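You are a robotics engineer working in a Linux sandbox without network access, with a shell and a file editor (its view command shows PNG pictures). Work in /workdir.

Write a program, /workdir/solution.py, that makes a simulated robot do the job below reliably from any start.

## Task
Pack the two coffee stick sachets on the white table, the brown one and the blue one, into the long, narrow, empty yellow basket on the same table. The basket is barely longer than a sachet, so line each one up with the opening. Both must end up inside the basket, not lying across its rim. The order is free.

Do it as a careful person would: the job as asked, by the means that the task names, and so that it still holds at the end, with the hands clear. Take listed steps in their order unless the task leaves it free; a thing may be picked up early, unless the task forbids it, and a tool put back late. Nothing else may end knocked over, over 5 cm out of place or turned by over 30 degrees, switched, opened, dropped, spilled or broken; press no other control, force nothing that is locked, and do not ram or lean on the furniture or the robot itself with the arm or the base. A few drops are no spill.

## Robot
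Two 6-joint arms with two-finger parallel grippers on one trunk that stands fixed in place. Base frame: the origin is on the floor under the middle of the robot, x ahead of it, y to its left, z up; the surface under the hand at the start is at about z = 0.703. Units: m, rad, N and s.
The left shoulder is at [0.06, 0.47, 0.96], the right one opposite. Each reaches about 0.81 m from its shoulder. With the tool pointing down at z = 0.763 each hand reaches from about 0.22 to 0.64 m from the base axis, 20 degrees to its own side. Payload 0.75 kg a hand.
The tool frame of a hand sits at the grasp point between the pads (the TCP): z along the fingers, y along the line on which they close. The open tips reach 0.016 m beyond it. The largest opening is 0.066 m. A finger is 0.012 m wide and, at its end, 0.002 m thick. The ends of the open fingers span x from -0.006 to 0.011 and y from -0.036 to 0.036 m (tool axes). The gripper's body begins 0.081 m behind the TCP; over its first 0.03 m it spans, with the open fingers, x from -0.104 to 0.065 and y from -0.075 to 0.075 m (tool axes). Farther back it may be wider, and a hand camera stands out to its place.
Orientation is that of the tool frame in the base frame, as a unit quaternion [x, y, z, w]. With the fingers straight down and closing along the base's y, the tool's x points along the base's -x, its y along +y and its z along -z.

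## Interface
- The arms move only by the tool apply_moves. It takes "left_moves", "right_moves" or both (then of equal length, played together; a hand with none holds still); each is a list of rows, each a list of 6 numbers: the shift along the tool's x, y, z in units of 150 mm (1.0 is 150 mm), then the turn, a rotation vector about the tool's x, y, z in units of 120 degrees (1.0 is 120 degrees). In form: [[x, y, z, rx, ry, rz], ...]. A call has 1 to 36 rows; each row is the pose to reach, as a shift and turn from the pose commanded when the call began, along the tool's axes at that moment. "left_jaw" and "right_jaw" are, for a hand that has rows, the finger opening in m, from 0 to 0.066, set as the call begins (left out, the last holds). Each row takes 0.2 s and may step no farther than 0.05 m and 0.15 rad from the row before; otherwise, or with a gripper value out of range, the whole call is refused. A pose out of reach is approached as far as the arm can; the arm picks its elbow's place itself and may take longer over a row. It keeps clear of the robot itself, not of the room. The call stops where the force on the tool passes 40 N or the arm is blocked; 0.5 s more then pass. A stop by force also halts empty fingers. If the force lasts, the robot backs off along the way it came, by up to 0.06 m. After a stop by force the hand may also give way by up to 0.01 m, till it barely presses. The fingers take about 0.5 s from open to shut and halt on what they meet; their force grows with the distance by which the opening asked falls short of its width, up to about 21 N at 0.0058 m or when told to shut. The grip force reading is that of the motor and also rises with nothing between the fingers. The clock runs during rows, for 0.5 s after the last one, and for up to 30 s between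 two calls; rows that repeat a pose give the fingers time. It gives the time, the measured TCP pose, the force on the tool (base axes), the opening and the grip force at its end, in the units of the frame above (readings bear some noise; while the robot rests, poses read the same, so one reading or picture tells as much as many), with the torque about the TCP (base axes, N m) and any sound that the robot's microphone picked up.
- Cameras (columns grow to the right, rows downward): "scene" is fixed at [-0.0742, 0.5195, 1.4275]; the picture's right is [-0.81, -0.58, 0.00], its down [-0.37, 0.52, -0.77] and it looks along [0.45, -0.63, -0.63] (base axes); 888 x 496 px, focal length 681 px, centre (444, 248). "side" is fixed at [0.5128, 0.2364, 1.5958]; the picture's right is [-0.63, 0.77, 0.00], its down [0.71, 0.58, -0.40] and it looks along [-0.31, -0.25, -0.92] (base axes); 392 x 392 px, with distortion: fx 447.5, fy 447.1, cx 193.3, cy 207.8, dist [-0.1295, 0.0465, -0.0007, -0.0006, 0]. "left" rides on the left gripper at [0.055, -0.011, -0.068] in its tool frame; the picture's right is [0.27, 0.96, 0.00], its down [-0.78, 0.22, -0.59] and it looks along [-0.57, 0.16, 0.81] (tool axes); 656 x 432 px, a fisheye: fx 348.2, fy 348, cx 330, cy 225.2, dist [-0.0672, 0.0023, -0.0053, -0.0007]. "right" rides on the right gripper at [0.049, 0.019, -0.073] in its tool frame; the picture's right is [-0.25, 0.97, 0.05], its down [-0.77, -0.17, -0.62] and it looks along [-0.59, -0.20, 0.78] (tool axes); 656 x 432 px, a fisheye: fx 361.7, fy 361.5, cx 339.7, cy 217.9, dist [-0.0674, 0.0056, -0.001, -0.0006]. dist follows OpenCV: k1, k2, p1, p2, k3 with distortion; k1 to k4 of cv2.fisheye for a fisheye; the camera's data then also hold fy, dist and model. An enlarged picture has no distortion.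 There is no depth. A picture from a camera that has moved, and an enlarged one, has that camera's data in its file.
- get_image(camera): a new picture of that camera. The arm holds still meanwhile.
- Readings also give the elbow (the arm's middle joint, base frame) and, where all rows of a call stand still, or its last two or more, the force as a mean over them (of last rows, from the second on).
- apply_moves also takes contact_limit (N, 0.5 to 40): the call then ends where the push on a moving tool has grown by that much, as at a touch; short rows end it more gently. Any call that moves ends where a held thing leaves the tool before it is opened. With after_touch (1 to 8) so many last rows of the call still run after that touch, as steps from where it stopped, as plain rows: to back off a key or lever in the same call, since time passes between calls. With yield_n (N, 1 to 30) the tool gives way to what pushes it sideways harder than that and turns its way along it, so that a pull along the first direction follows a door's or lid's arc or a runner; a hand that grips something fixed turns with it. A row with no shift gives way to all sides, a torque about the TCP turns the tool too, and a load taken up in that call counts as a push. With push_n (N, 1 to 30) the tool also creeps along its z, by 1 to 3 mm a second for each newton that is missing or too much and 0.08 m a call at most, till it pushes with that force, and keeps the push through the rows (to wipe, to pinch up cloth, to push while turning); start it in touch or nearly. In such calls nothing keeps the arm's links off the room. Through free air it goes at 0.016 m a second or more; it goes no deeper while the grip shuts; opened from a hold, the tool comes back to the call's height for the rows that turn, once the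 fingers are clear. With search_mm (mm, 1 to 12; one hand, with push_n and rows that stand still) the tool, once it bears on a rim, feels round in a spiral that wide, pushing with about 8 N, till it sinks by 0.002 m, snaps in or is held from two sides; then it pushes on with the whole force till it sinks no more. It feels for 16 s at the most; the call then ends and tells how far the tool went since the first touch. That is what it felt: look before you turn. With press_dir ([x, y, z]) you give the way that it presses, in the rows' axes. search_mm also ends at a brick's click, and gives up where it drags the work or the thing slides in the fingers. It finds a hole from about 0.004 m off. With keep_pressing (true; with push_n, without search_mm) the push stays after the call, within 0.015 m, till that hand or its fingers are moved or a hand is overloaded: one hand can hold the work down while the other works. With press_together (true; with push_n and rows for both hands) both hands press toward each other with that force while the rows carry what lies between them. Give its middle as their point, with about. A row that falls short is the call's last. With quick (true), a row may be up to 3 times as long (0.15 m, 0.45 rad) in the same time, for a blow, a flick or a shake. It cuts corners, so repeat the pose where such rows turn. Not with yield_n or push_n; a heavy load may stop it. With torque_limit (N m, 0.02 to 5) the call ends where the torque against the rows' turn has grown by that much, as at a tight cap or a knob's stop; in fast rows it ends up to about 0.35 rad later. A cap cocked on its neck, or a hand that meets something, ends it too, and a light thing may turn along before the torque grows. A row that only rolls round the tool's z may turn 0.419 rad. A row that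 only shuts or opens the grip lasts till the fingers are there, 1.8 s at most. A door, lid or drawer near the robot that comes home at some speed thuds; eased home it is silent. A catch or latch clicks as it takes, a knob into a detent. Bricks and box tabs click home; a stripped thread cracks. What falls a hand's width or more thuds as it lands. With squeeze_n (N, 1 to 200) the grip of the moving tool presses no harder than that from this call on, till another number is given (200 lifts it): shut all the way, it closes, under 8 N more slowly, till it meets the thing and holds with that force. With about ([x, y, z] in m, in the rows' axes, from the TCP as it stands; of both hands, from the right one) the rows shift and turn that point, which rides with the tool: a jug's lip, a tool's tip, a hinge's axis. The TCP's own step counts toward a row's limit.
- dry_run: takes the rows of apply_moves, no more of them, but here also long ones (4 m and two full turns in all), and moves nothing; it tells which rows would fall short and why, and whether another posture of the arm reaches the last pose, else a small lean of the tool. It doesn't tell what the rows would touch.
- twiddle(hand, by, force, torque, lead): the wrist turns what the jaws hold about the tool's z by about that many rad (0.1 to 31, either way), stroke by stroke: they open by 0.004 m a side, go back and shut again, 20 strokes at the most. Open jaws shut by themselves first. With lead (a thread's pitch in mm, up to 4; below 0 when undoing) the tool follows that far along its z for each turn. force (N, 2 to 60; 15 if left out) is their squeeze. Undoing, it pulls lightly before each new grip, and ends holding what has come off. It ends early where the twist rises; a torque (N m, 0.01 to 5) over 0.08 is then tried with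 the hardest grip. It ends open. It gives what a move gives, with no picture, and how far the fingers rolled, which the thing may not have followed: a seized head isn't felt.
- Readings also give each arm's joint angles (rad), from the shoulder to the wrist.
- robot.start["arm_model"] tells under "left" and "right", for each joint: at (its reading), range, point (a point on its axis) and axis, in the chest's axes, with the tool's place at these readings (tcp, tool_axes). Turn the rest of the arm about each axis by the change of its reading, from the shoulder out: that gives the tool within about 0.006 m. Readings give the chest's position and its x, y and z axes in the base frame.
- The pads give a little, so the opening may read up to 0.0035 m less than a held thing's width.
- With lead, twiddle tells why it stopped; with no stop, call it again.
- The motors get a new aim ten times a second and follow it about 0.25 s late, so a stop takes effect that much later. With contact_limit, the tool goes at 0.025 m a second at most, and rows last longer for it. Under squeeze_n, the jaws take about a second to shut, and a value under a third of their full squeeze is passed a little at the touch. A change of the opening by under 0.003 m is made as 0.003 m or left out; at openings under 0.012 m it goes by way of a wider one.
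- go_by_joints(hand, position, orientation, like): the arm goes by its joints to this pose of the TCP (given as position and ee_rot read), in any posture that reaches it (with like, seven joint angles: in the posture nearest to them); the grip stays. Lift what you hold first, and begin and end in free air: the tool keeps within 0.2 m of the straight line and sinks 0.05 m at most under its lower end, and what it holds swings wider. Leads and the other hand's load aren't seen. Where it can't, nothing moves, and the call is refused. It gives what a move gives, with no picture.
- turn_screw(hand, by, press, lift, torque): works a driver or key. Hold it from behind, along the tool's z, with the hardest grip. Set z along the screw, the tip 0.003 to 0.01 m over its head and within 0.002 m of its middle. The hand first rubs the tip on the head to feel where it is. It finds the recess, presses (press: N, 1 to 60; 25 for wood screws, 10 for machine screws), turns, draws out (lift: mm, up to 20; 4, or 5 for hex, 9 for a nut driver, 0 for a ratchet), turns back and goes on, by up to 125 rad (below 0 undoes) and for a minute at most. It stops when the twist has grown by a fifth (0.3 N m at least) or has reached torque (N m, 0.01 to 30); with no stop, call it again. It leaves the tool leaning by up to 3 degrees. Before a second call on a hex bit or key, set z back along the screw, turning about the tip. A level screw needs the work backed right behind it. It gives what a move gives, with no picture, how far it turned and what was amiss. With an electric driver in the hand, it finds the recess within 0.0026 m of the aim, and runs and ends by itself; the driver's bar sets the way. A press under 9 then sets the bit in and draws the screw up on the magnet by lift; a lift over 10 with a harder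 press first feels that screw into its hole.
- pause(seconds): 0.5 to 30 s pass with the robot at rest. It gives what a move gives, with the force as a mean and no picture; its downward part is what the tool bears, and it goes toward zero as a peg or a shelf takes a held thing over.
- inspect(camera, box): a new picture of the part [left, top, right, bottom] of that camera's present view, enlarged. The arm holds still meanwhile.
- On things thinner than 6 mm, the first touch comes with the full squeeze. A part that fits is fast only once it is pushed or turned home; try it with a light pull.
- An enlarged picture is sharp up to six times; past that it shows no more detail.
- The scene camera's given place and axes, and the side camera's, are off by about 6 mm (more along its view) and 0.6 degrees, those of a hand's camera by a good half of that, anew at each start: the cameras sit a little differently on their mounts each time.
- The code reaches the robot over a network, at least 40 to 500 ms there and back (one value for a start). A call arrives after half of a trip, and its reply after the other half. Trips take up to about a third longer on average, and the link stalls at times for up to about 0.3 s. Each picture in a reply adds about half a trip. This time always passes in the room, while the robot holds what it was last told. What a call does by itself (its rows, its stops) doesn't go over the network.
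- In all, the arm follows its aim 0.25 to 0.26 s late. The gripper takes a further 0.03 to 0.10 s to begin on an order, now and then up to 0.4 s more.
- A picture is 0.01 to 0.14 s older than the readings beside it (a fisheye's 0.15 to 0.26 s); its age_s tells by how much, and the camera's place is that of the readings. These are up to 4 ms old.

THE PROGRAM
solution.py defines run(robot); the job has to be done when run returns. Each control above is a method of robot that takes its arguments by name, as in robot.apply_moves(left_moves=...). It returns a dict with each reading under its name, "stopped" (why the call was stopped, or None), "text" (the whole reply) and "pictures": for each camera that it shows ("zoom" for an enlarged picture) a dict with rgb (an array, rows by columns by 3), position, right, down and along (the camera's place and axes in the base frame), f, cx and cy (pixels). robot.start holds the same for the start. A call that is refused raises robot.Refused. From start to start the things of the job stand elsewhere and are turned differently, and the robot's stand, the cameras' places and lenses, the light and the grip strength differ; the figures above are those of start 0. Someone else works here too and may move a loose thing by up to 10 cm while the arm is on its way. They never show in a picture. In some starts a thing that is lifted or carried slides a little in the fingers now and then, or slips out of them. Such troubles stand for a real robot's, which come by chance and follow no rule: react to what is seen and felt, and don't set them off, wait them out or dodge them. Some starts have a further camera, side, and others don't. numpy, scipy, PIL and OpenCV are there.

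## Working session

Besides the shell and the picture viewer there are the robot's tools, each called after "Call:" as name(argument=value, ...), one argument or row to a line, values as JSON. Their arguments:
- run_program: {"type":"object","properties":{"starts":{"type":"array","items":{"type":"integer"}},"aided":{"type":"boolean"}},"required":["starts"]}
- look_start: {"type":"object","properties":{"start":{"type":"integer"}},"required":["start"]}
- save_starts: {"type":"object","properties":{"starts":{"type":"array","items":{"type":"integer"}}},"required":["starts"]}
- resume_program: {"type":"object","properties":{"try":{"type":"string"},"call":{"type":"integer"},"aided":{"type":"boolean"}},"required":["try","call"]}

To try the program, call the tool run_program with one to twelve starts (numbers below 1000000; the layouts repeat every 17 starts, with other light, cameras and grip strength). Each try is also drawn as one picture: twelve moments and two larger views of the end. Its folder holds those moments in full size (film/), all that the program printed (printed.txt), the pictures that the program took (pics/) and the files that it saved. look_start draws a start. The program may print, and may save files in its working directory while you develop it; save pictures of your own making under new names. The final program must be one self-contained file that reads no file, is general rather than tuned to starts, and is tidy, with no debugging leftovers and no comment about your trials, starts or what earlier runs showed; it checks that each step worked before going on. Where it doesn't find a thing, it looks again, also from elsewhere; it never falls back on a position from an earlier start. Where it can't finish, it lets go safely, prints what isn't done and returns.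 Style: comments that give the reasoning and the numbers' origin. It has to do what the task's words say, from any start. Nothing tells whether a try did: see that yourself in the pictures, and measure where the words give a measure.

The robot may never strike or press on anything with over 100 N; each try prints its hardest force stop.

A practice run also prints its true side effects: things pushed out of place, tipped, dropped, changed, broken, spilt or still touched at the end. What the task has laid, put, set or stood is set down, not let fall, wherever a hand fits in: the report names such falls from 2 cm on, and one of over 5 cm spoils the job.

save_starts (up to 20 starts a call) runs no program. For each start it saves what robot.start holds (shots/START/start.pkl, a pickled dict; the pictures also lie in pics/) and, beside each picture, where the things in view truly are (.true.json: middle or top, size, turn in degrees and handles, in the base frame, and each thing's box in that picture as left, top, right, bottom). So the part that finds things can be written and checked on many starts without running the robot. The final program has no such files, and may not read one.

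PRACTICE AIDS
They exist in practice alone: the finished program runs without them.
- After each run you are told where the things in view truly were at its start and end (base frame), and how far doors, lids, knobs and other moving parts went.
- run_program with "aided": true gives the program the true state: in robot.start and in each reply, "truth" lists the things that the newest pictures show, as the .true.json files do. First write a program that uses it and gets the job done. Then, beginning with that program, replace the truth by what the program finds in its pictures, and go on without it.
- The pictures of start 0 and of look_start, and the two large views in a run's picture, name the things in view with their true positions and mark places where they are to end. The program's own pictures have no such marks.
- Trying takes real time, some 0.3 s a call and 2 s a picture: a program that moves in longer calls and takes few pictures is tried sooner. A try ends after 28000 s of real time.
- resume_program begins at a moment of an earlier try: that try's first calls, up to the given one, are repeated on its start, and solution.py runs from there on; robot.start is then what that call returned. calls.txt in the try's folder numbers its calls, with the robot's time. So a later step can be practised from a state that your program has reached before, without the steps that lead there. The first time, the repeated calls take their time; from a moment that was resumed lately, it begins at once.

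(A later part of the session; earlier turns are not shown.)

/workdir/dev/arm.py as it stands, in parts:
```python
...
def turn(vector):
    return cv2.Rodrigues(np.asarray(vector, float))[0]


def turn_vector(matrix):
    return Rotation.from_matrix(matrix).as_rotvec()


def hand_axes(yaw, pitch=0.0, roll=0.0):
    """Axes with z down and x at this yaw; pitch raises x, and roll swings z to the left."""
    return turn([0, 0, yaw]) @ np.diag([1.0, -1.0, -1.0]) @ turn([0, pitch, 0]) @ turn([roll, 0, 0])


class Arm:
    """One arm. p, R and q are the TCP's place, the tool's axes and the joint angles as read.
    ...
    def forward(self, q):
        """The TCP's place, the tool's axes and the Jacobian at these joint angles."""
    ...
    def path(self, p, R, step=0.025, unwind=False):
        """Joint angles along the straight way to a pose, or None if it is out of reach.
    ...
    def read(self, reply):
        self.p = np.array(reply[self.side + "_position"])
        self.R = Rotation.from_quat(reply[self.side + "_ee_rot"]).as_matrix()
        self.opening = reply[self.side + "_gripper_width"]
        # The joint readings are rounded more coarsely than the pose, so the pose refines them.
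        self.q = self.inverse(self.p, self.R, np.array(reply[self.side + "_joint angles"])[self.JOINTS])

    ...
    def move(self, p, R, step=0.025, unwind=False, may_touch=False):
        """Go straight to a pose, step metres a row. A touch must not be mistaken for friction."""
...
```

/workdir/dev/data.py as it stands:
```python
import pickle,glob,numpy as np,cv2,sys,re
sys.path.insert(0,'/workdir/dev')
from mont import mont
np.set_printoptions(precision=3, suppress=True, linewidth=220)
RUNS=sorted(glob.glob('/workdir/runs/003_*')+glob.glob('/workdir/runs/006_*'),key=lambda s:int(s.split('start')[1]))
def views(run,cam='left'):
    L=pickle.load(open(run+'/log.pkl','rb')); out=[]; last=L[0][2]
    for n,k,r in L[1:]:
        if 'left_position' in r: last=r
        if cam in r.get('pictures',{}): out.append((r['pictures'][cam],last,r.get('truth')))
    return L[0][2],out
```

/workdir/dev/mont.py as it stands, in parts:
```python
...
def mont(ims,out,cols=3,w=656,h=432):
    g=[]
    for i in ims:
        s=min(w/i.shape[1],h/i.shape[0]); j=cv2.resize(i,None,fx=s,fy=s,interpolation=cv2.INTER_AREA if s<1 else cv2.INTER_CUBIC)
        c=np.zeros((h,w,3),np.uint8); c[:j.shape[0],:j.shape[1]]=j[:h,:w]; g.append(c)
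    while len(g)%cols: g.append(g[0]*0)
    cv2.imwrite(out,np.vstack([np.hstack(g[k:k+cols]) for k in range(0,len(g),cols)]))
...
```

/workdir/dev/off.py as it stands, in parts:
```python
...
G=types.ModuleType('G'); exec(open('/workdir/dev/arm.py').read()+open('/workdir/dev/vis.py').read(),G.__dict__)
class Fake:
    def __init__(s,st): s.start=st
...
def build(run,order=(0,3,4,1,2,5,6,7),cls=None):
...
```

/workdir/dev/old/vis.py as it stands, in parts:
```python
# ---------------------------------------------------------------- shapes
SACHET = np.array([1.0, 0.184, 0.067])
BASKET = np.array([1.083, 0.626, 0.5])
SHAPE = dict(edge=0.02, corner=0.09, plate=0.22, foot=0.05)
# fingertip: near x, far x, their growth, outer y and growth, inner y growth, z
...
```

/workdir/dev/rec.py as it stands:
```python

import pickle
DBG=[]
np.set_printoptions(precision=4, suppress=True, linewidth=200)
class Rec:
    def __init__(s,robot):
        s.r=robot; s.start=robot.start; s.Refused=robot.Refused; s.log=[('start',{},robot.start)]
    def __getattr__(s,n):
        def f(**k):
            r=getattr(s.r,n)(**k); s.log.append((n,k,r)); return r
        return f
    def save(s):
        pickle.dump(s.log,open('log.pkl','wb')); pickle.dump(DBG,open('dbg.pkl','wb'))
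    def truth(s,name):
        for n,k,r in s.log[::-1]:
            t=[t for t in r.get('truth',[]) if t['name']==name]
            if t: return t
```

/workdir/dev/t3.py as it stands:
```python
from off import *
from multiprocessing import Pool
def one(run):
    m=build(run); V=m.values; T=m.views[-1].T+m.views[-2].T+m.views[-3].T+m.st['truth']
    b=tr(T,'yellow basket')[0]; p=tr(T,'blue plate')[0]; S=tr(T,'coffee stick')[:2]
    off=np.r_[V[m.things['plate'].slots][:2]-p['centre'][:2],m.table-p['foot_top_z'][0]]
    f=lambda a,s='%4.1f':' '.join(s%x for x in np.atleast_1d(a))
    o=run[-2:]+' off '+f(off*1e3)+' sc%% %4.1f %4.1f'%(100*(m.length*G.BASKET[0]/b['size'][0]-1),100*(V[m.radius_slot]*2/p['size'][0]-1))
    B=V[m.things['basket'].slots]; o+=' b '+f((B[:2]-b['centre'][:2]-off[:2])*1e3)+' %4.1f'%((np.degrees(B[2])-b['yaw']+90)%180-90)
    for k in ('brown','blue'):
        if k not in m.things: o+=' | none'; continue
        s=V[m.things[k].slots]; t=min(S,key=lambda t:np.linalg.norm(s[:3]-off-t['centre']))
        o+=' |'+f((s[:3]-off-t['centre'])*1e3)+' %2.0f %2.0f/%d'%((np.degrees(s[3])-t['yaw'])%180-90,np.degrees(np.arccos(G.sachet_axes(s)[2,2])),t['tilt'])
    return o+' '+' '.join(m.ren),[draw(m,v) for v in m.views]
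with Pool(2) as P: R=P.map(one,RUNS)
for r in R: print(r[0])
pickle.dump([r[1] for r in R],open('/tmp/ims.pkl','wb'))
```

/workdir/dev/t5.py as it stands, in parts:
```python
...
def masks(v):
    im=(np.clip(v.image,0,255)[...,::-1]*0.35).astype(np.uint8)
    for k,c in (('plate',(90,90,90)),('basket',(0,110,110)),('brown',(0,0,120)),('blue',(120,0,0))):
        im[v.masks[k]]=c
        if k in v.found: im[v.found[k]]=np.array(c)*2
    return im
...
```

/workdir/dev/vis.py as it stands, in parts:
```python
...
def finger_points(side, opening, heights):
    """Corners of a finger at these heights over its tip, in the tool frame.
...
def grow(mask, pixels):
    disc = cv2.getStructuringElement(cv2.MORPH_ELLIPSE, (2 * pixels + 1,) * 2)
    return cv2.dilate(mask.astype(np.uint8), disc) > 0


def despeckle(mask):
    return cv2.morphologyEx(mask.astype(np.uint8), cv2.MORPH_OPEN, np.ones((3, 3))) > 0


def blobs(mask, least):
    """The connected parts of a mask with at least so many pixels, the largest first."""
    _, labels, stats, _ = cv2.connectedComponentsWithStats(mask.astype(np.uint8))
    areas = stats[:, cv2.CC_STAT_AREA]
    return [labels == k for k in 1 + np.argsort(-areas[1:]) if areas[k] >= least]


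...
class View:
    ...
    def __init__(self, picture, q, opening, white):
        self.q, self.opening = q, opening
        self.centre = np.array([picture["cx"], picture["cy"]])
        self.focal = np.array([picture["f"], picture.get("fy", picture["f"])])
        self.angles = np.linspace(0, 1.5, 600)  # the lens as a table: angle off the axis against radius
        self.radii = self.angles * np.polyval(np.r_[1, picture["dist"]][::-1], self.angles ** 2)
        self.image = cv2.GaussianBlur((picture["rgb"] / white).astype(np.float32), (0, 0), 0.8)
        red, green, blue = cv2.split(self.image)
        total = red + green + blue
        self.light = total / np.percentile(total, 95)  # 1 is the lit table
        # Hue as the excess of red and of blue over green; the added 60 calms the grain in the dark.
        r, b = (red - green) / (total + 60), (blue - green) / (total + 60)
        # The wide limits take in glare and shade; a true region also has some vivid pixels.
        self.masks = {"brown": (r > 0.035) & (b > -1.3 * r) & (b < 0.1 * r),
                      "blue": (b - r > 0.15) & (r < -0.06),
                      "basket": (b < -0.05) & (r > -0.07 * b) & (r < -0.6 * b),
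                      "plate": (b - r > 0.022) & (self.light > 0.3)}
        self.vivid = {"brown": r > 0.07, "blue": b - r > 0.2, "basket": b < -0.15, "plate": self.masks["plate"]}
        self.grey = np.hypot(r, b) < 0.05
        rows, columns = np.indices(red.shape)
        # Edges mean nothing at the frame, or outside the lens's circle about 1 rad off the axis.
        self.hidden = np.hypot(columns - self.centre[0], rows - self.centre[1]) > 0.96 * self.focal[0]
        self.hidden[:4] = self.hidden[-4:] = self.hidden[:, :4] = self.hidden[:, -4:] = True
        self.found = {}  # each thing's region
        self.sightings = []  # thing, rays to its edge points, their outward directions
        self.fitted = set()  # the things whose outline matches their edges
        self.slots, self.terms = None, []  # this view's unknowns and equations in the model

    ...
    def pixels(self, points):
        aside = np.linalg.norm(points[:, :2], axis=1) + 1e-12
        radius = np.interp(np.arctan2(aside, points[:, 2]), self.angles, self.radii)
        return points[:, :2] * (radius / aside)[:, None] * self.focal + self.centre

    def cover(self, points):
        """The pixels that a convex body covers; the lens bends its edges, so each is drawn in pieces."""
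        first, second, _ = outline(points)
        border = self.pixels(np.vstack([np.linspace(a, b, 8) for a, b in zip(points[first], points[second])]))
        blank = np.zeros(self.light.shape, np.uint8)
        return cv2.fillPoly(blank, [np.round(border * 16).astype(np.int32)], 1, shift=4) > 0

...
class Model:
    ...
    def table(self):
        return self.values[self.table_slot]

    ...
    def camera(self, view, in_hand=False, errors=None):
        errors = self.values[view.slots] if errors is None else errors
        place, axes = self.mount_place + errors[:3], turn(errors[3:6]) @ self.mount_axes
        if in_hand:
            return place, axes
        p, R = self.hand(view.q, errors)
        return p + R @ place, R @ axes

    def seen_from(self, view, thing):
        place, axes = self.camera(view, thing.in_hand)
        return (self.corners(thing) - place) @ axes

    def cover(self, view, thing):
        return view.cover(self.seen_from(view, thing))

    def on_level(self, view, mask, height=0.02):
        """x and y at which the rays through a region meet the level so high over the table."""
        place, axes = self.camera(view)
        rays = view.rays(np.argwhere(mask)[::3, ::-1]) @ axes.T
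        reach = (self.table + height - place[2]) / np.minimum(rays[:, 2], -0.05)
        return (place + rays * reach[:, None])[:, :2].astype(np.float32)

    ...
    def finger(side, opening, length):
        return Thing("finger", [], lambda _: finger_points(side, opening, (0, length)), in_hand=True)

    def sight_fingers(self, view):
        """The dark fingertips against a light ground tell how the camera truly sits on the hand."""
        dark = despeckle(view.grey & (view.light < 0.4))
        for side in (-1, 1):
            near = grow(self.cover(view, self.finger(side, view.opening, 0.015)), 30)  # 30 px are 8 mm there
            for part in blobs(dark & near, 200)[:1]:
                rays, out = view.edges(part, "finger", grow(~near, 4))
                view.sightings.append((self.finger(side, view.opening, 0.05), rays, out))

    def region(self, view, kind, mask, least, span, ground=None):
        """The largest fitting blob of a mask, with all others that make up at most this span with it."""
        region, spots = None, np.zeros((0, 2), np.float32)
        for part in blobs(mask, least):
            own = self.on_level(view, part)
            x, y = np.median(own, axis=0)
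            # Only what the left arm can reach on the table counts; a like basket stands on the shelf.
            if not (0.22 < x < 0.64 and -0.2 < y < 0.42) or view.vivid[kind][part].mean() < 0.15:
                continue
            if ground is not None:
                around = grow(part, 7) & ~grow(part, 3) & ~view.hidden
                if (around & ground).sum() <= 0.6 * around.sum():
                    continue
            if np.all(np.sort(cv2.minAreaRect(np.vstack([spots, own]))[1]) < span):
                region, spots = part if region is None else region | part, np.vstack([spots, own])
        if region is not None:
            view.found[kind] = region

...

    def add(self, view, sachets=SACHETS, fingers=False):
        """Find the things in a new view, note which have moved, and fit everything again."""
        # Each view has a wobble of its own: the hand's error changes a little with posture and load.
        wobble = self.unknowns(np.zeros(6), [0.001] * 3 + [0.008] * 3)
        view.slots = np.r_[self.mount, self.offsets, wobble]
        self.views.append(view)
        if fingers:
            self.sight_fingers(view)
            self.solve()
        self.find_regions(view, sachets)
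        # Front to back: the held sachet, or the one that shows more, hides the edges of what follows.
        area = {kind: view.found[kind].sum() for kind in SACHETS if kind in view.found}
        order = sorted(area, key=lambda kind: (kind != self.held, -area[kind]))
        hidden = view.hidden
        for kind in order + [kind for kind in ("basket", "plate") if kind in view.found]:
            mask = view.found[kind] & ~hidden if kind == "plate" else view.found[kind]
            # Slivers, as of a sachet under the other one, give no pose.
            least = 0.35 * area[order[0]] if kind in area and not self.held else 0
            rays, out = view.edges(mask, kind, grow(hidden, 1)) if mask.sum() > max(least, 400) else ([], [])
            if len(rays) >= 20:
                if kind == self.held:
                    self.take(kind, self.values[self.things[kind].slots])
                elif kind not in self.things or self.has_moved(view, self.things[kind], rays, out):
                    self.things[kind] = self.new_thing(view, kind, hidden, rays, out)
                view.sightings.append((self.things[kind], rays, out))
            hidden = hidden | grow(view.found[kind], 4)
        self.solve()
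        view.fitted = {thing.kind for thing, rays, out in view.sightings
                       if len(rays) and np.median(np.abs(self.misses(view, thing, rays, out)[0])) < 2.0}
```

View /workdir/pics/m.png

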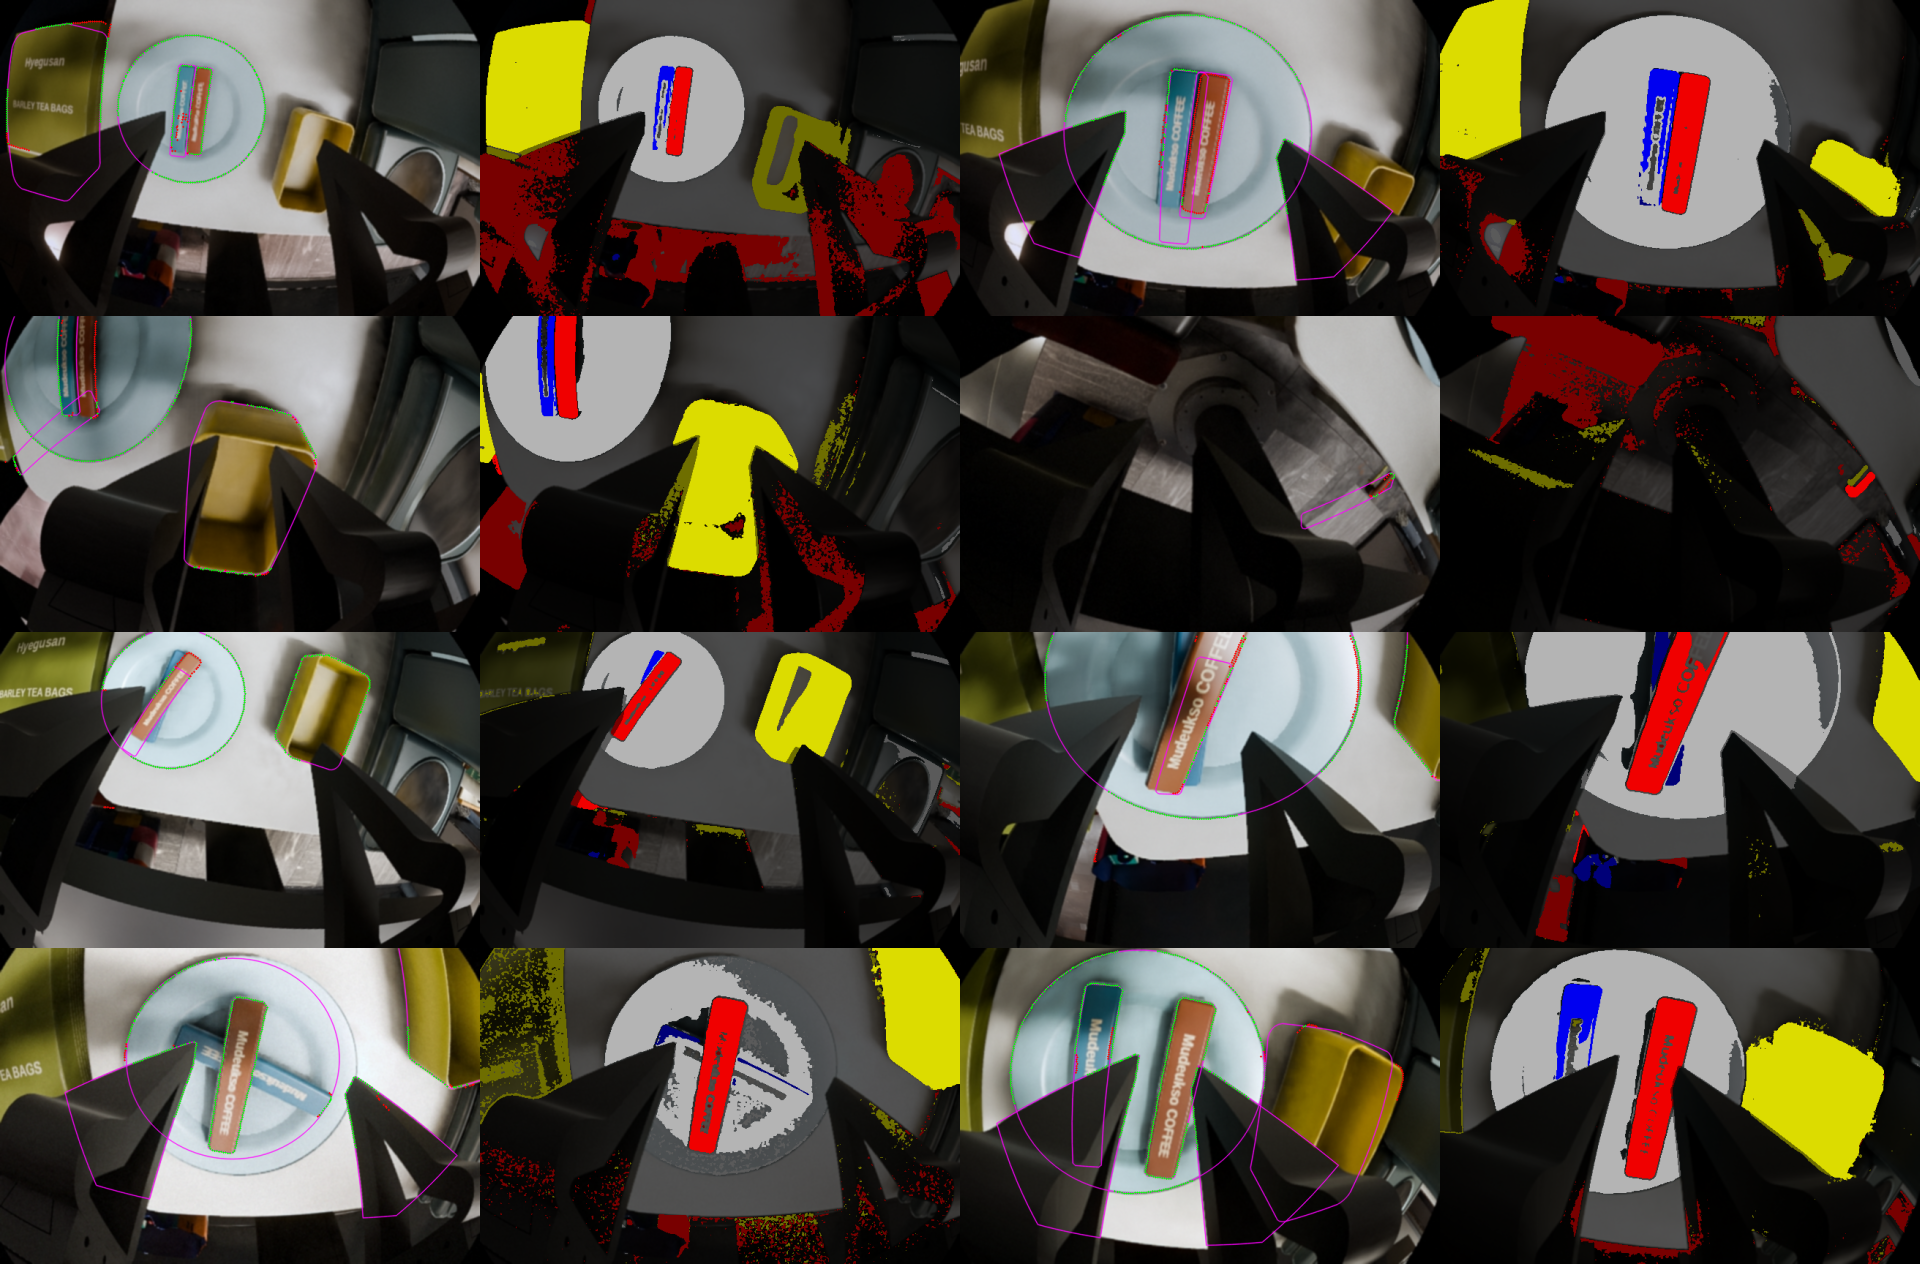

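```bash
cd /workdir/dev && export OMP_NUM_THREADS=1 OPENBLAS_NUM_THREADS=1; cat ../runs/006_start25/printed.txt; python - <<'E'
from data import *
run='/workdir/runs/006_start25'
L=pickle.load(open(run+'/log.pkl','rb')); D=pickle.load(open(run+'/dbg.pkl','rb'))
for d in D[-10:]: print(d['p'],d['err'],d['rerr'],d['lead'])
for n,k,r in L[-12:]:
    if n=='apply_moves': print(len(k['left_moves']),r['left_joint angles'],r['left_wrist_force'],r['stopped'],[l for l in r['text'].split('\n') if not re.match(r'(left|right|chest|time)[_ ]',l)])
E
python - <<'E'
from data import *
import types
G=types.ModuleType('G'); exec(open('old/arm.py').read()+open('old/vis.py').read().replace('0.184, 0.067','0.174,0.058').replace('edge=0.02','edge=0.026').replace('GAMMA = 2.2','GAMMA=1.'),G.__dict__)
s=open('old/off.py').read(); s=s[s.index('class Fake'):]; exec(s)
out=[]
for run in RUNS:
    m=build(run,(3,4,0,1,2,5))
    for v in m.views:
        c={k:v.cover(m.seen_from(v,t)) for k,t in m.things.items()}
        er=lambda a,n:~G.grow(~a,n)
        H=v.hidden|G.grow(c['basket'],4)
        out.append((run[-2:],v.image,dict(plate=er(c['plate'],4)&~H&~G.grow(c['brown']|c['blue'],5),blue=er(c['blue'],2)&~H&~G.grow(c['brown'],3),brown=er(c['brown'],2)&~H&~G.grow(c['blue'],3),table=G.grow(c['plate'],20)&~G.grow(c['plate'],4)&~H,basket=er(c['basket'],4)&~v.hidden)))
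pickle.dump(out,open('/tmp/lab.pkl','wb'))
E
cat > t6.py <<'E'
from data import *
out=pickle.load(open('/tmp/lab.pkl','rb')); P={}
for n,im,M in out:
    c=P.setdefault(n,np.zeros((300,400,3),np.float32))
    for k,ch in (('plate',1),('blue',0),('table',2)):
        x=im[M[k]]
        if len(x): np.add.at(c[...,ch],(np.clip(260-2*(x[:,2]-x[:,0]),0,299).astype(int),np.clip(x.mean(1)*1.5,0,399).astype(int)),5 if k=='blue' else 1)
ims=[]
for n,c in P.items():
    c=np.clip(np.log1p(c)*70,0,255).astype(np.uint8); c[...,2]|=c[...,0]//2
    for t in (0.15,0.022): cv2.line(c,(0,int(260-2*t*60)),(382,int(260-2*t*825)),(255,255,255),1)
    cv2.putText(c,n,(5,20),0,.6,(255,255,255)); ims.append(c)
mont(ims,'/workdir/pics/m.png',5,360,270)
E
python t6.py
```

```text
[ 0.435 -0.007  0.859] [ 0.002 -0.     0.001] [ 0.003 -0.001  0.   ] [ 0.003 -0.001  0.008 -0.001 -0.004 -0.   ]
[ 0.435 -0.007  0.859] [-0.001  0.001 -0.001] [ 0.003  0.003 -0.002] [ 0.002 -0.046  0.019 -0.001 -0.013  0.004]
[ 0.435 -0.007  0.859] [-0. -0. -0.] [-0.005 -0.004  0.001] [ 0.001  0.007 -0.012 -0.001 -0.001 -0.002]
[ 0.435 -0.017  0.809] [-0.012  0.022 -0.013] [ 0.063  0.027 -0.003] [-0.005 -0.031 -0.086  0.017  0.009  0.004]
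[ 0.435 -0.017  0.809] [ 0.012 -0.015  0.053] [-0.147 -0.115 -0.001] [-0.004 -0.074 -0.053  0.017 -0.014  0.006]
[ 0.435 -0.017  0.809] [-0.026  0.033 -0.039] [0.101 0.077 0.001] [-0.006  0.211 -0.534  0.018  0.245  0.003]
[ 0.435 -0.017  0.809] [-0.024  0.029 -0.019] [ 0.031  0.029 -0.003] [-0.006  0.437 -0.992  0.014  0.461  0.002]
[ 0.435 -0.017  0.809] [-0.096  0.128 -0.074] [ 0.15   0.107 -0.003] [-0.006  1.126 -2.465  0.019  1.215  0.003]
[ 0.435 -0.017  0.809] [-0.162  0.21   0.017] [-0.11  -0.089 -0.023] [-0.     1.909 -3.991  0.023  1.952  0.021]
[ 0.435 -0.017  0.809] [-0.228  0.299 -0.021] [-0.038 -0.04  -0.005] [-0.005  3.058 -6.173  0.043  3.094  0.009]
2 [0.99, 0.96, 0.0, 0.719, -0.276, 1.328, -2.016] [-16.1, 24.3, -1.2] None []
2 [0.991, 0.948, 0.0, 0.749, -0.274, 1.312, -2.014] [18.3, -27.8, -2.5] None []
2 [0.991, 0.946, 0.0, 0.752, -0.274, 1.302, -2.009] [-12.0, 18.7, -0.4] None []
11 [0.915, 1.241, 0.0, 0.347, -0.019, 1.618, -2.142] [-5.9, 7.1, 1.2] None []
4 [0.915, 1.157, 0.0, 0.307, -0.002, 1.489, -2.142] [2.8, -3.0, -5.2] None []
6 [0.916, 1.21, 0.0, 0.503, -0.002, 1.557, -2.138] [0.2, 0.1, 2.7] None []
6 [0.916, 1.072, 0.0, 0.707, 0.003, 1.405, -2.143] [5.1, -5.4, 3.7] None []
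5 [0.913, 0.817, 0.0, 1.443, -0.007, 1.065, -2.14] [10.5, -13.8, -8.6] None []
11 [0.916, 0.195, 0.0, 2.196, -0.005, 0.607, -2.161] [-0.5, -0.3, -8.3] None []
22 [0.913, 0.096, 0.0, 2.562, -0.019, 0.428, -2.129] [8.9, -7.2, -7.6] None []
```

View /workdir/pics/m.png

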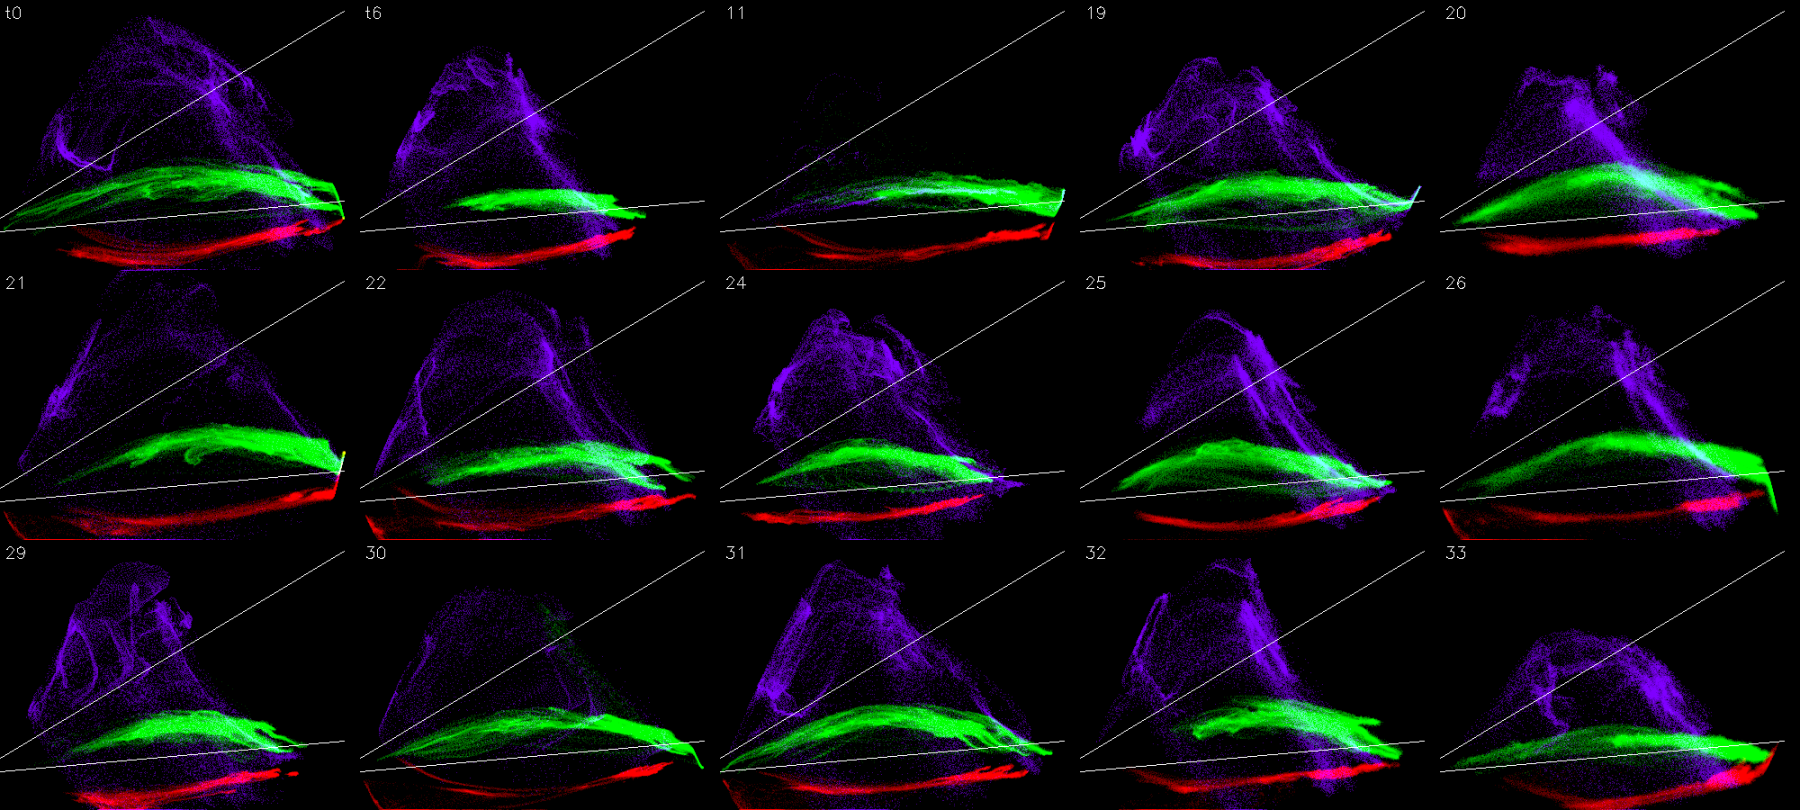

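```bash
cd /workdir/dev && export OMP_NUM_THREADS=1 OPENBLAS_NUM_THREADS=1; cat > ed.py <<'E'
def sub(f,*pairs):
    f='/workdir/dev/'+f; s=open(f).read()
    for a,b in zip(pairs[::2],pairs[1::2]):
        if isinstance(a,tuple):
            i=s.index(a[0]); j=s.index(a[1],i) if a[1] else len(s); s=s[:i]+b+s[j:]
        else:
            assert s.count(a)==1,(s.count(a),a); s=s.replace(a,b)
    open(f,'w').write(s)
E
python - <<'E'
from ed import sub
sub('vis.py',
("        # The wide limits take in","        self.found = {}"),
'''        # Glare pales the blue sachet almost to the plate's tint, which differs from camera to camera.
        cool = blue - red
        tint = np.percentile(np.r_[10, cool[(cool > 10) & (b - r < 0.15) & (self.light > 0.3)]], 80)
        # The wide limits take in glare and shade; a true region also has some vivid pixels.
        self.masks = {"brown": (r > 0.035) & (b > -1.3 * r) & (b < 0.1 * r),
                      "blue": (b - r > 0.15) & (r < -0.06) | (cool > max(tint, 18) + 16),
                      "basket": (b < -0.12) & (r > -0.07 * b) & (r < -0.6 * b),
                      "plate": (cool > max(8, tint / 2)) & (self.light > 0.3)}
        self.vivid = {"brown": r > 0.06, "blue": b - r > 0.11, "basket": b < -0.2, "plate": self.masks["plate"]}
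        self.chroma = np.hypot(r, b)
        rows, columns = np.indices(red.shape)
        # Edges mean nothing at the frame, or outside the lens's circle about 1 rad off the axis.
        self.blind = np.hypot(columns - self.centre[0], rows - self.centre[1]) > 0.96 * self.focal[0]
        self.blind[:4] = self.blind[-4:] = self.blind[:, :4] = self.blind[:, -4:] = True
        self.hidden = self.blind.copy()  # the model adds what the fingers hide
''',
"despeckle(view.grey & (view.light < 0.4))","despeckle((view.chroma < 0.06) & (view.light < 0.4))",
("    def region(self","    def add(self"),
'''    def find_region(self, view, kind, mask, least, span):
        """Gather a thing's blobs, those at its known place and the large ones first, up to this span."""
        known = self.cover(view, self.things[kind]) if kind in self.things else np.zeros_like(mask)
        ground = (view.chroma < 0.13) & (view.light > 0.25) | np.any(list(view.masks.values()), 0)
        spots = np.zeros((0, 2), np.float32)
        for part in sorted(blobs(mask & ~view.blind, least), key=lambda part: -(part & known).sum()):
            own = self.on_level(view, part)
            if known[part].mean() < 0.3:
                # Elsewhere it must be in the arm's reach and have the table, plate or basket around it:
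                # there are things of like colours on the shelf, on the floor and beside the table.
                x, y = np.median(own, axis=0)
                if not (0.22 < x < 0.64 and -0.2 < y < 0.4) or view.vivid[kind][part].mean() < 0.1:
                    continue
                around = grow(part, 6) & ~part & (view.blind | ~view.hidden)
                if (around & ground & ~view.blind).sum() <= 0.55 * around.sum():
                    continue
            if kind == self.held or np.all(np.sort(cv2.minAreaRect(np.vstack([spots, own]))[1]) < span):
                view.found[kind], spots = view.found.get(kind, False) | part, np.vstack([spots, own])

    def find_regions(self, view, sachets):
        hand = np.any([self.cover(view, self.finger(side, view.opening, 0.08)) for side in (-1, 1)], 0)
        view.hidden |= grow(hand, 7)
        # The spans allow for perspective: a rim seen from close by looks up to twice its size.
        self.find_region(view, "basket", despeckle(view.masks["basket"] & ~hand), 600, (0.22, 0.34))
        self.find_region(view, "plate", despeckle(view.masks["plate"] & ~hand), 1500, (0.23, 0.25))
        for kind in sachets:
            mask = view.masks[kind] & ~hand
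            if kind == self.held:
                mask &= grow(self.cover(view, self.things[kind]), 60)
            self.find_region(view, kind, mask, 25, (0.065, 0.24))

''')
E
python t3.py; python - <<'E'
from off import *
st,V=views(RUNS[0]); a=G.Arm(Fake(st),'left'); print(a.points, a.tcp, np.linalg.norm(a.points[4]-a.tcp)); a.read(V[6][1])
for xy in ((0.402,-0.048),(0.435,-0.047),(0.471,0.022),(0.505,-0.058),(0.532,-0.014),(0.55,-0.07)):
    print(xy)
    for pitch in (0.1,0.3,0.5,0.7):
        o=[]
        for lean in (0,.1,.2,.3,.4):
            R=G.hand_axes(0.1,0,-lean)@G.turn([0,pitch,0]); p=np.array([xy[0]+0.02,xy[1]-lean*0.05,0.715])-R@G.PINCH
            P=a.path(p,R); o.append('   ---   ' if P is None else '%.2f %.2f'%(P[-1][1],P[-1][2]))
        print('  ',pitch,' | '.join(o))
E
```

```text
t0 off -1.3 -1.7  0.7 sc% -1.0  0.1 b -0.2  0.5 -0.4 |-0.7  0.2  0.9  0  9/10 |-0.2  0.3 -0.1 -1  8/5 
t6 off  1.8  4.5  7.0 sc% -1.8 -0.5 b 13.7 317.9 -83.4 |-1.5  1.0 -0.2  1  3/12 |-0.4  0.6  0.6  1  3/0 3pl 3!br 2ba 5ba 6ba 7br 7ba
11 off  7.6 -0.0  4.7 sc% -1.3 -0.6 b -0.8  0.0 -0.9 | 0.6 -0.2 -0.0  0  7/6 | none 
19 off  5.7  5.0  0.3 sc% -1.6 -1.2 b  1.7  1.1  0.3 | 0.6 -0.5  0.4 -0  4/6 |-0.2 -0.1 -0.2  0  6/6 
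20 off -6.5 -10.0  3.3 sc% -1.1 -0.8 b -1.7  0.1 -0.5 |-0.5 -0.4  0.5 -1  8/6 |-0.6 -0.4  0.4 -0  2/4 7ba
21 off  6.9  5.8 -2.6 sc% -0.7  0.1 b  5.2  0.3  1.0 | 0.0 -0.2  0.9  1  5/5 |-0.7  0.3 -0.2  1  1/5 7ba
22 off  9.4  4.0  1.7 sc% -1.5 -0.8 b  2.4  0.7  0.4 | 0.2 -0.3 -0.0 -0 19/20 |-0.0 -0.1  0.8  1  3/7 
24 off  4.3  3.6 -2.0 sc% -1.6 -0.9 b -0.3  0.4 -0.5 |-0.3 -0.0  0.7  1  6/7 |-0.3  0.0  0.3  1  5/7 
25 off -3.7 -6.4 -3.0 sc% -1.5 -1.2 b -2.4  0.2 -0.5 |-203.1 -43.1 -7.9 82 28/6 |-0.2 -0.2  0.0 -1  3/6 7br
26 off  9.2  8.2 -1.0 sc% -0.6  0.3 b  2.1  0.7  0.6 | 0.4  0.6  0.8  1  4/6 |-0.6 -0.1  0.2  1  3/3 5br
29 off  6.3  7.4 -4.4 sc%  0.2  0.1 b  2.5 -0.6  0.9 | 0.2  0.8 -0.1  1 20/24 |-0.0  0.9 -0.8  1  0/6 0!bl
30 off -6.4 -3.3  2.6 sc% -1.6 -0.6 b  0.5  1.0  0.1 | 7.6  5.6 -6.2 -24 17/6 | 1.1  0.7 -0.5 -1  1/6 5br 6br 7!ba
31 off  7.2  1.5  1.8 sc% -0.8 -0.4 b -0.1 -0.3 -0.6 |-0.7 -0.2  0.9 -1  6/5 |-0.6  0.2 -0.2 -0  5/5 
32 off -7.8 -9.0  5.4 sc% -0.8 -0.5 b -3.4 -0.2 -1.3 |-1.8  0.9 -1.5 -0  8/14 | 0.2 -1.5  3.1 -1  3/0 6ba 7br 7bl 7pl
33 off  6.3  2.7 -0.5 sc% -0.0  0.3 b  2.3  2.0  0.3 | 0.1 -0.3  0.3  2  5/6 | 0.5  0.1  0.4  1  8/6 7ba
[[0.06  0.47  0.912]
 [0.06  0.47  0.96 ]
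 [0.151 0.441 1.251]
 [0.334 0.381 1.197]
 [0.425 0.351 1.171]
 [0.424 0.351 1.066]] [0.423 0.352 0.971] 0.19972052974422044
(0.402, -0.048)
   0.1    ---    |    ---    |    ---    | 1.14 0.80 | 1.09 0.93
   0.3    ---    |    ---    | 1.14 0.84 | 1.08 0.96 | 1.05 1.06
   0.5    ---    |    ---    | 1.12 0.94 | 1.08 1.04 | 1.05 1.12
   0.7    ---    |    ---    | 1.14 0.97 | 1.11 1.05 | 1.09 1.12
(0.435, -0.047)
   0.1    ---    |    ---    |    ---    |    ---    |    ---   
   0.3    ---    |    ---    |    ---    |    ---    | 1.12 0.92
   0.5    ---    |    ---    |    ---    | 1.14 0.91 | 1.10 1.01
   0.7    ---    |    ---    |    ---    |    ---    | 1.14 1.02
(0.471, 0.022)
   0.1    ---    |    ---    | 1.15 0.77 | 1.10 0.90 | 1.06 1.00
   0.3    ---    | 1.11 0.88 | 1.06 1.00 | 1.02 1.09 | 1.00 1.17
   0.5 1.11 0.93 | 1.06 1.04 | 1.03 1.13 | 1.00 1.20 | 0.98 1.27
   0.7 1.10 1.05 | 1.07 1.13 | 1.04 1.19 | 1.02 1.25 | 1.01 1.31
(0.505, -0.058)
   0.1    ---    |    ---    |    ---    |    ---    |    ---   
   0.3    ---    |    ---    |    ---    |    ---    |    ---   
   0.5    ---    |    ---    |    ---    |    ---    |    ---   
   0.7    ---    |    ---    |    ---    |    ---    |    ---   
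(0.532, -0.014)
   0.1    ---    |    ---    |    ---    |    ---    |    ---   
   0.3    ---    |    ---    |    ---    |    ---    |    ---   
   0.5    ---    |    ---    |    ---    |    ---    |    ---   
   0.7    ---    |    ---    |    ---    |    ---    |    ---   
(0.55, -0.07)
   0.1    ---    |    ---    |    ---    |    ---    |    ---   
   0.3    ---    |    ---    |    ---    |    ---    |    ---   
   0.5    ---    |    ---    |    ---    |    ---    |    ---   
   0.7    ---    |    ---    |    ---    |    ---    |    ---   
```

```bash
cd /workdir && cat dev/arm.py dev/rec.py > solution.py && cat >> solution.py <<'E'
def run(robot):
    r=Rec(robot)
    try:
        A=np.array
        right=Arm(r,'right'); a=Arm(r,'left')
        right.move(A([0.25,right.p[1]-0.02,1.06]),right.R)
        right.move(A([0.2,-0.25,1.08]),right.R)
        a.move(A([0.34,0.2,0.98]),a.R)
        a.move(A([0.34,0.2,0.98]),hand_axes(0),unwind=True)
        a.move(A([0.40,0.03,0.82]),hand_axes(0,0.3,-0.1))
        def dry(p,R):
            p0,R0,_=a.forward(a.command)
            t=r.dry_run(left_moves=[np.r_[R0.T @ (p - p0) / 0.15, turn_vector(R0.T @ R) / np.radians(120)].tolist()])['text']
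            return t[:150].replace('\n',' ')
        out=[]
        for q2 in (1.17,1.19,1.2,1.21,1.222,1.24,1.27):
            out.append((q2,dry(*a.forward(A([0.9,q2,0.85,0,0.7,-2.2]))[:2])))
        for pitch in (0.3,0.6):
          for z in (0.73,0.79):
            for x in (0.37,0.35,0.33,0.31,0.29,0.27):
                out.append((pitch,z,x,dry(A([x,0.0,z]),hand_axes(0,pitch))))
        open('dry.txt','w').write('\n'.join(map(str,out)))
    finally: r.save()
E
cat > dev/reach.py <<'E'
from off import *
import itertools
L=0.115; T=0.0; rim=0.513*L; hl=1.094*L/2-0.002; hw=0.634*L/2-0.002
F=np.vstack([G.finger_points(s,0.186*L+0.005,np.arange(0,0.1,0.002)) for s in(-1,1)])-G.PINCH
def q2(w):
    d=w-[0.06,0.47,0.96-0.70]; r=np.hypot(d[0],d[1]); n=np.linalg.norm(d); c=(0.3063**2+n*n-0.2986**2)/(2*0.3063*n)
    return 9 if c>0.97 else np.arctan2(r,d[2])-np.arccos(c)-0.197
cand=[]
for off,pitch,lean in itertools.product((0.025,0.01,0,-0.015,-0.03,-0.04),np.arange(0,.71,.1),np.arange(0,.61,.1)):
    R=G.hand_axes(0,0,-lean)@G.turn([0,pitch,0]); P=F@R.T
    for z in np.arange(0.006,0.055,0.002):
        I=P[P[:,2]+z<rim]; lo=-hw+0.0015-I[:,1].min(); hi=hw-0.0015-I[:,1].max(); lim=hw-0.006-0.011
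        lo=max(lo,-lim); hi=min(hi,lim)
        if lo<=hi and I[:,0].min()+off>-hl+0.004: cand.append((off,pitch,lean,z,(lo+hi)/2,R))
for b in ((0.402,-0.048,0.05),(0.435,-0.047,0.09),(0.47,-0.05,0),(0.532,-0.014,.25),(0.505,-0.058,.25),(0.505,-0.058,-.25),(0.54,-0.07,0.1),(0.57,-0.07,0)):
    B=G.turn([0,0,b[2]]); o='%s d=%.3f'%(b,np.hypot(b[0]-.06,b[1]-.47))
    for off in (0.025,0.01,0,-0.015,-0.03,-0.04):
        ok=[(z,pitch+lean,pitch,lean) for f,pitch,lean,z,y,R in cand if f==off and q2(np.r_[b[:2],0]+B@([off,y,z]-0.2157*R[:,2]-0.003*R[:,0]))<1.18]
        o+=' | %d: '%(off*1e3)+('z%2.0f p%.1f l%.1f'%(min(ok)[0]*1e3,*min(ok)[2:]) if ok else '-')
    print(o)
E
cd dev; python reach.py
```

```text
(0.402, -0.048, 0.05) d=0.621 | 25: z26 p0.1 l0.3 | 10: z24 p0.0 l0.3 | 0: z22 p0.1 l0.2 | -15: z20 p0.0 l0.2 | -30: z20 p0.0 l0.2 | -40: z30 p0.0 l0.1
(0.435, -0.047, 0.09) d=0.639 | 25: z32 p0.1 l0.4 | 10: z28 p0.2 l0.3 | 0: z26 p0.1 l0.3 | -15: z26 p0.1 l0.3 | -30: z22 p0.1 l0.2 | -40: z36 p0.0 l0.2
(0.47, -0.05, 0) d=0.662 | 25: z38 p0.5 l0.3 | 10: z34 p0.4 l0.3 | 0: z32 p0.3 l0.3 | -15: z32 p0.3 l0.3 | -30: z32 p0.1 l0.4 | -40: z40 p0.0 l0.4
(0.532, -0.014, 0.25) d=0.676 | 25: z44 p0.4 l0.5 | 10: z42 p0.2 l0.5 | 0: z40 p0.4 l0.4 | -15: z36 p0.3 l0.4 | -30: z38 p0.1 l0.5 | -40: z44 p0.0 l0.5
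(0.505, -0.058, 0.25) d=0.691 | 25: z50 p0.3 l0.6 | 10: z48 p0.2 l0.6 | 0: z46 p0.2 l0.6 | -15: z42 p0.3 l0.5 | -30: z44 p0.0 l0.6 | -40: z48 p0.0 l0.6
(0.505, -0.058, -0.25) d=0.691 | 25: z48 p0.6 l0.4 | 10: z42 p0.5 l0.4 | 0: z38 p0.5 l0.3 | -15: z34 p0.4 l0.3 | -30: z42 p0.5 l0.0 | -40: z50 p0.3 l0.2
(0.54, -0.07, 0.1) d=0.722 | 25: - | 10: - | 0: - | -15: - | -30: z54 p0.3 l0.6 | -40: -
(0.57, -0.07, 0) d=0.743 | 25: - | 10: - | 0: - | -15: - | -30: - | -40: -
```

Call:
run_program(
  starts=[0],
  aided=true,
)

```text
start 0: the program ran to its end; ended at 24 s after 36 calls; force stops 0; side effects: none; picture: runs/008_start0/film.png
truly, at the start (base frame, m): coffee stick middle [0.383, 0.123, 0.721], turned -80.0 degrees; yellow basket middle [0.366, -0.005, 0.731], turned -25.0 degrees; coffee stick middle [0.386, 0.151, 0.717], turned 148.0 degrees; green noodle cooker cook key middle [0.406, -0.132, 0.963], slid to -0.0 (shut 0.0, open 0.003); green noodle cooker water key middle [0.407, -0.187, 0.963], slid to -0.0 (shut 0.0, open 0.003); green noodle cooker stop key middle [0.408, -0.242, 0.963], slid to -0.0 (shut 0.0, open 0.003); green noodle cooker middle [0.427, -0.187, 0.831], turned -89.0 degrees; blue plate middle [0.388, 0.141, 0.712], turned -161.0 degrees; green noodle cooker tank middle [0.573, -0.184, 0.85], turned -89.0 degrees; bowl lid carton middle [0.654, 0.13, 1.075], turned -179.0 degrees; napkin box middle [0.664, 0.13, 0.843], turned -179.0 degrees; blackout curtain middle [0.364, 0.663, 1.229], its own corners [[0.804, 0.669, 0.052], [-0.042, 0.656, 0.047], [-0.08, 0.655, 2.413], [0.767, 0.671, 2.419]], 1% lying open; paper cup carton middle [0.721, -0.189, 0.944], turned -89.0 degrees; bulk barley tea box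 middle [0.38, 0.408, 0.562], turned -81.0 degrees; bag with spare napkins middle [0.615, 0.123, 1.273]; green noodle cooker cord middle [0.707, -0.055, 0.716]
truly, at the end (base frame, m): coffee stick middle [0.383, 0.123, 0.721], turned -80.0 degrees; yellow basket middle [0.366, -0.005, 0.731], turned -25.0 degrees; coffee stick middle [0.386, 0.151, 0.717], turned 148.0 degrees; blue plate middle [0.388, 0.141, 0.712], turned -161.0 degrees; green noodle cooker cook key middle [0.406, -0.132, 0.963], slid to -0.0 (shut 0.0, open 0.003); green noodle cooker middle [0.427, -0.187, 0.831], turned -89.0 degrees; green noodle cooker stop key middle [0.408, -0.242, 0.963], slid to -0.0 (shut 0.0, open 0.003); green noodle cooker water key middle [0.407, -0.187, 0.963], slid to -0.0 (shut 0.0, open 0.003); green noodle cooker tank middle [0.573, -0.184, 0.85], turned -89.0 degrees; napkin box middle [0.664, 0.13, 0.843], turned -179.0 degrees; green noodle cooker cord middle [0.707, -0.055, 0.716]; kettle switch middle [0.439, -0.471, 0.977], turned to 0.0 degrees (shut 0.0, open 14.0); bowl lid carton middle [0.654, 0.13, 1.075], turned -179.0 degrees; electric kettle middle [0.515, -0.449, 1.03], turned -164.0 degrees; kettle lid middle [0.536, -0.444, 1.108], turned to -0.0 degrees (shut 0.0, open 82.0); black tea box middle [0.406, -0.555, 0.953], turned -179.0 degrees
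truly, parts that move: green noodle cooker cook key slides from 0 (shut) to 3 (open) mm: -0 at the start, -0 to -0 on the way, -0 at the end; green noodle cooker water key slides from 0 (shut) to 3 (open) mm: -0 at the start, -0 to -0 on the way, -0 at the end; green noodle cooker stop key slides from 0 (shut) to 3 (open) mm: -0 at the start, -0 to -0 on the way, -0 at the end; kettle switch turns from 0 (shut) to 14 (open) degrees: 0 at the start, 0 to 0 on the way, 0 at the end; kettle lid turns from 0 (shut) to 82 (open) degrees: -0 at the start, -0 to -0 on the way, -0 at the end
```

```bash
cd /workdir; cat runs/008_start0/dry.txt | cut -c1-160
```

```text
(1.17, 'every row is in reach')
(1.19, 'every row is in reach')
(1.2, 'every row is in reach')
(1.21, 'every row is in reach')
(1.222, 'every row is in reach')
(1.24, 'every row is in reach')
(1.27, 'left hand would fall short: row 1 (row 1: joint 2 at its end (1 is at the shoulder); short by 0.011 m and 0.017 rad; no clear posture reaches the last')
(0.3, 0.73, 0.37, 'every row is in reach')
(0.3, 0.73, 0.35, 'every row is in reach')
(0.3, 0.73, 0.33, 'every row is in reach')
(0.3, 0.73, 0.31, "left hand would fall short: row 1 (row 1: the arm would meet the robot's body; short by 0.013 m and 0.017 rad; no clear posture reaches the l
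(0.3, 0.73, 0.29, "left hand would fall short: row 1 (row 1: the arm would meet the robot's body; short by 0.037 m and 0.035 rad; no clear posture reaches the l
(0.3, 0.73, 0.27, "left hand would fall short: row 1 (row 1: the arm would meet the robot's body; short by 0.053 m and 0.035 rad; no clear posture reaches the l
(0.3, 0.79, 0.37, 'every row is in reach')
(0.3, 0.79, 0.35, 'every row is in reach')
(0.3, 0.79, 0.33, 'every row is in reach')
(0.3, 0.79, 0.31, 'every row is in reach')
(0.3, 0.79, 0.29, 'every row is in reach')
(0.3, 0.79, 0.27, 'every row is in reach')
(0.6, 0.73, 0.37, 'every row is in reach')
(0.6, 0.73, 0.35, 'every row is in reach')
(0.6, 0.73, 0.33, "left hand would fall short: row 1 (row 1: the arm would meet the robot's body; short by 0.006 m and 0.017 rad; another posture of the arm rea
(0.6, 0.73, 0.31, "left hand would fall short: row 1 (row 1: the arm would meet the robot's body; short by 0.032 m and 0.07 rad; no clear posture reaches the la
(0.6, 0.73, 0.29, "left hand would fall short: row 1 (row 1: the arm would meet the robot's body; short by 0.053 m and 0.122 rad; no clear posture reaches the l
(0.6, 0.73, 0.27, "left hand would fall short: row 1 (row 1: the arm would meet the robot's body; short by 0.074 m and 0.157 rad; no clear posture reaches the l
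(0.6, 0.79, 0.37, 'every row is in reach')
(0.6, 0.79, 0.35, 'every row is in reach')
(0.6, 0.79, 0.33, "left hand would fall short: row 1 (row 1: the arm would meet the robot's body; short by 0.006 m and 0.017 rad; no clear posture reaches the l
(0.6, 0.79, 0.31, "left hand would fall short: row 1 (row 1: the arm would meet the robot's body; short by 0.018 m and 0.052 rad; no clear posture reaches the l
(0.6, 0.79, 0.29, "left hand would fall short: row 1 (row 1: the arm would meet the robot's body; short by 0.03 m and 0.087 rad; no clear posture reaches the la
(0.6, 0.79, 0.27, "left hand would fall short: row 1 (row 1: the arm would meet the robot's body; short by 0.044 m and 0.105 rad; no clear posture reaches the l
```

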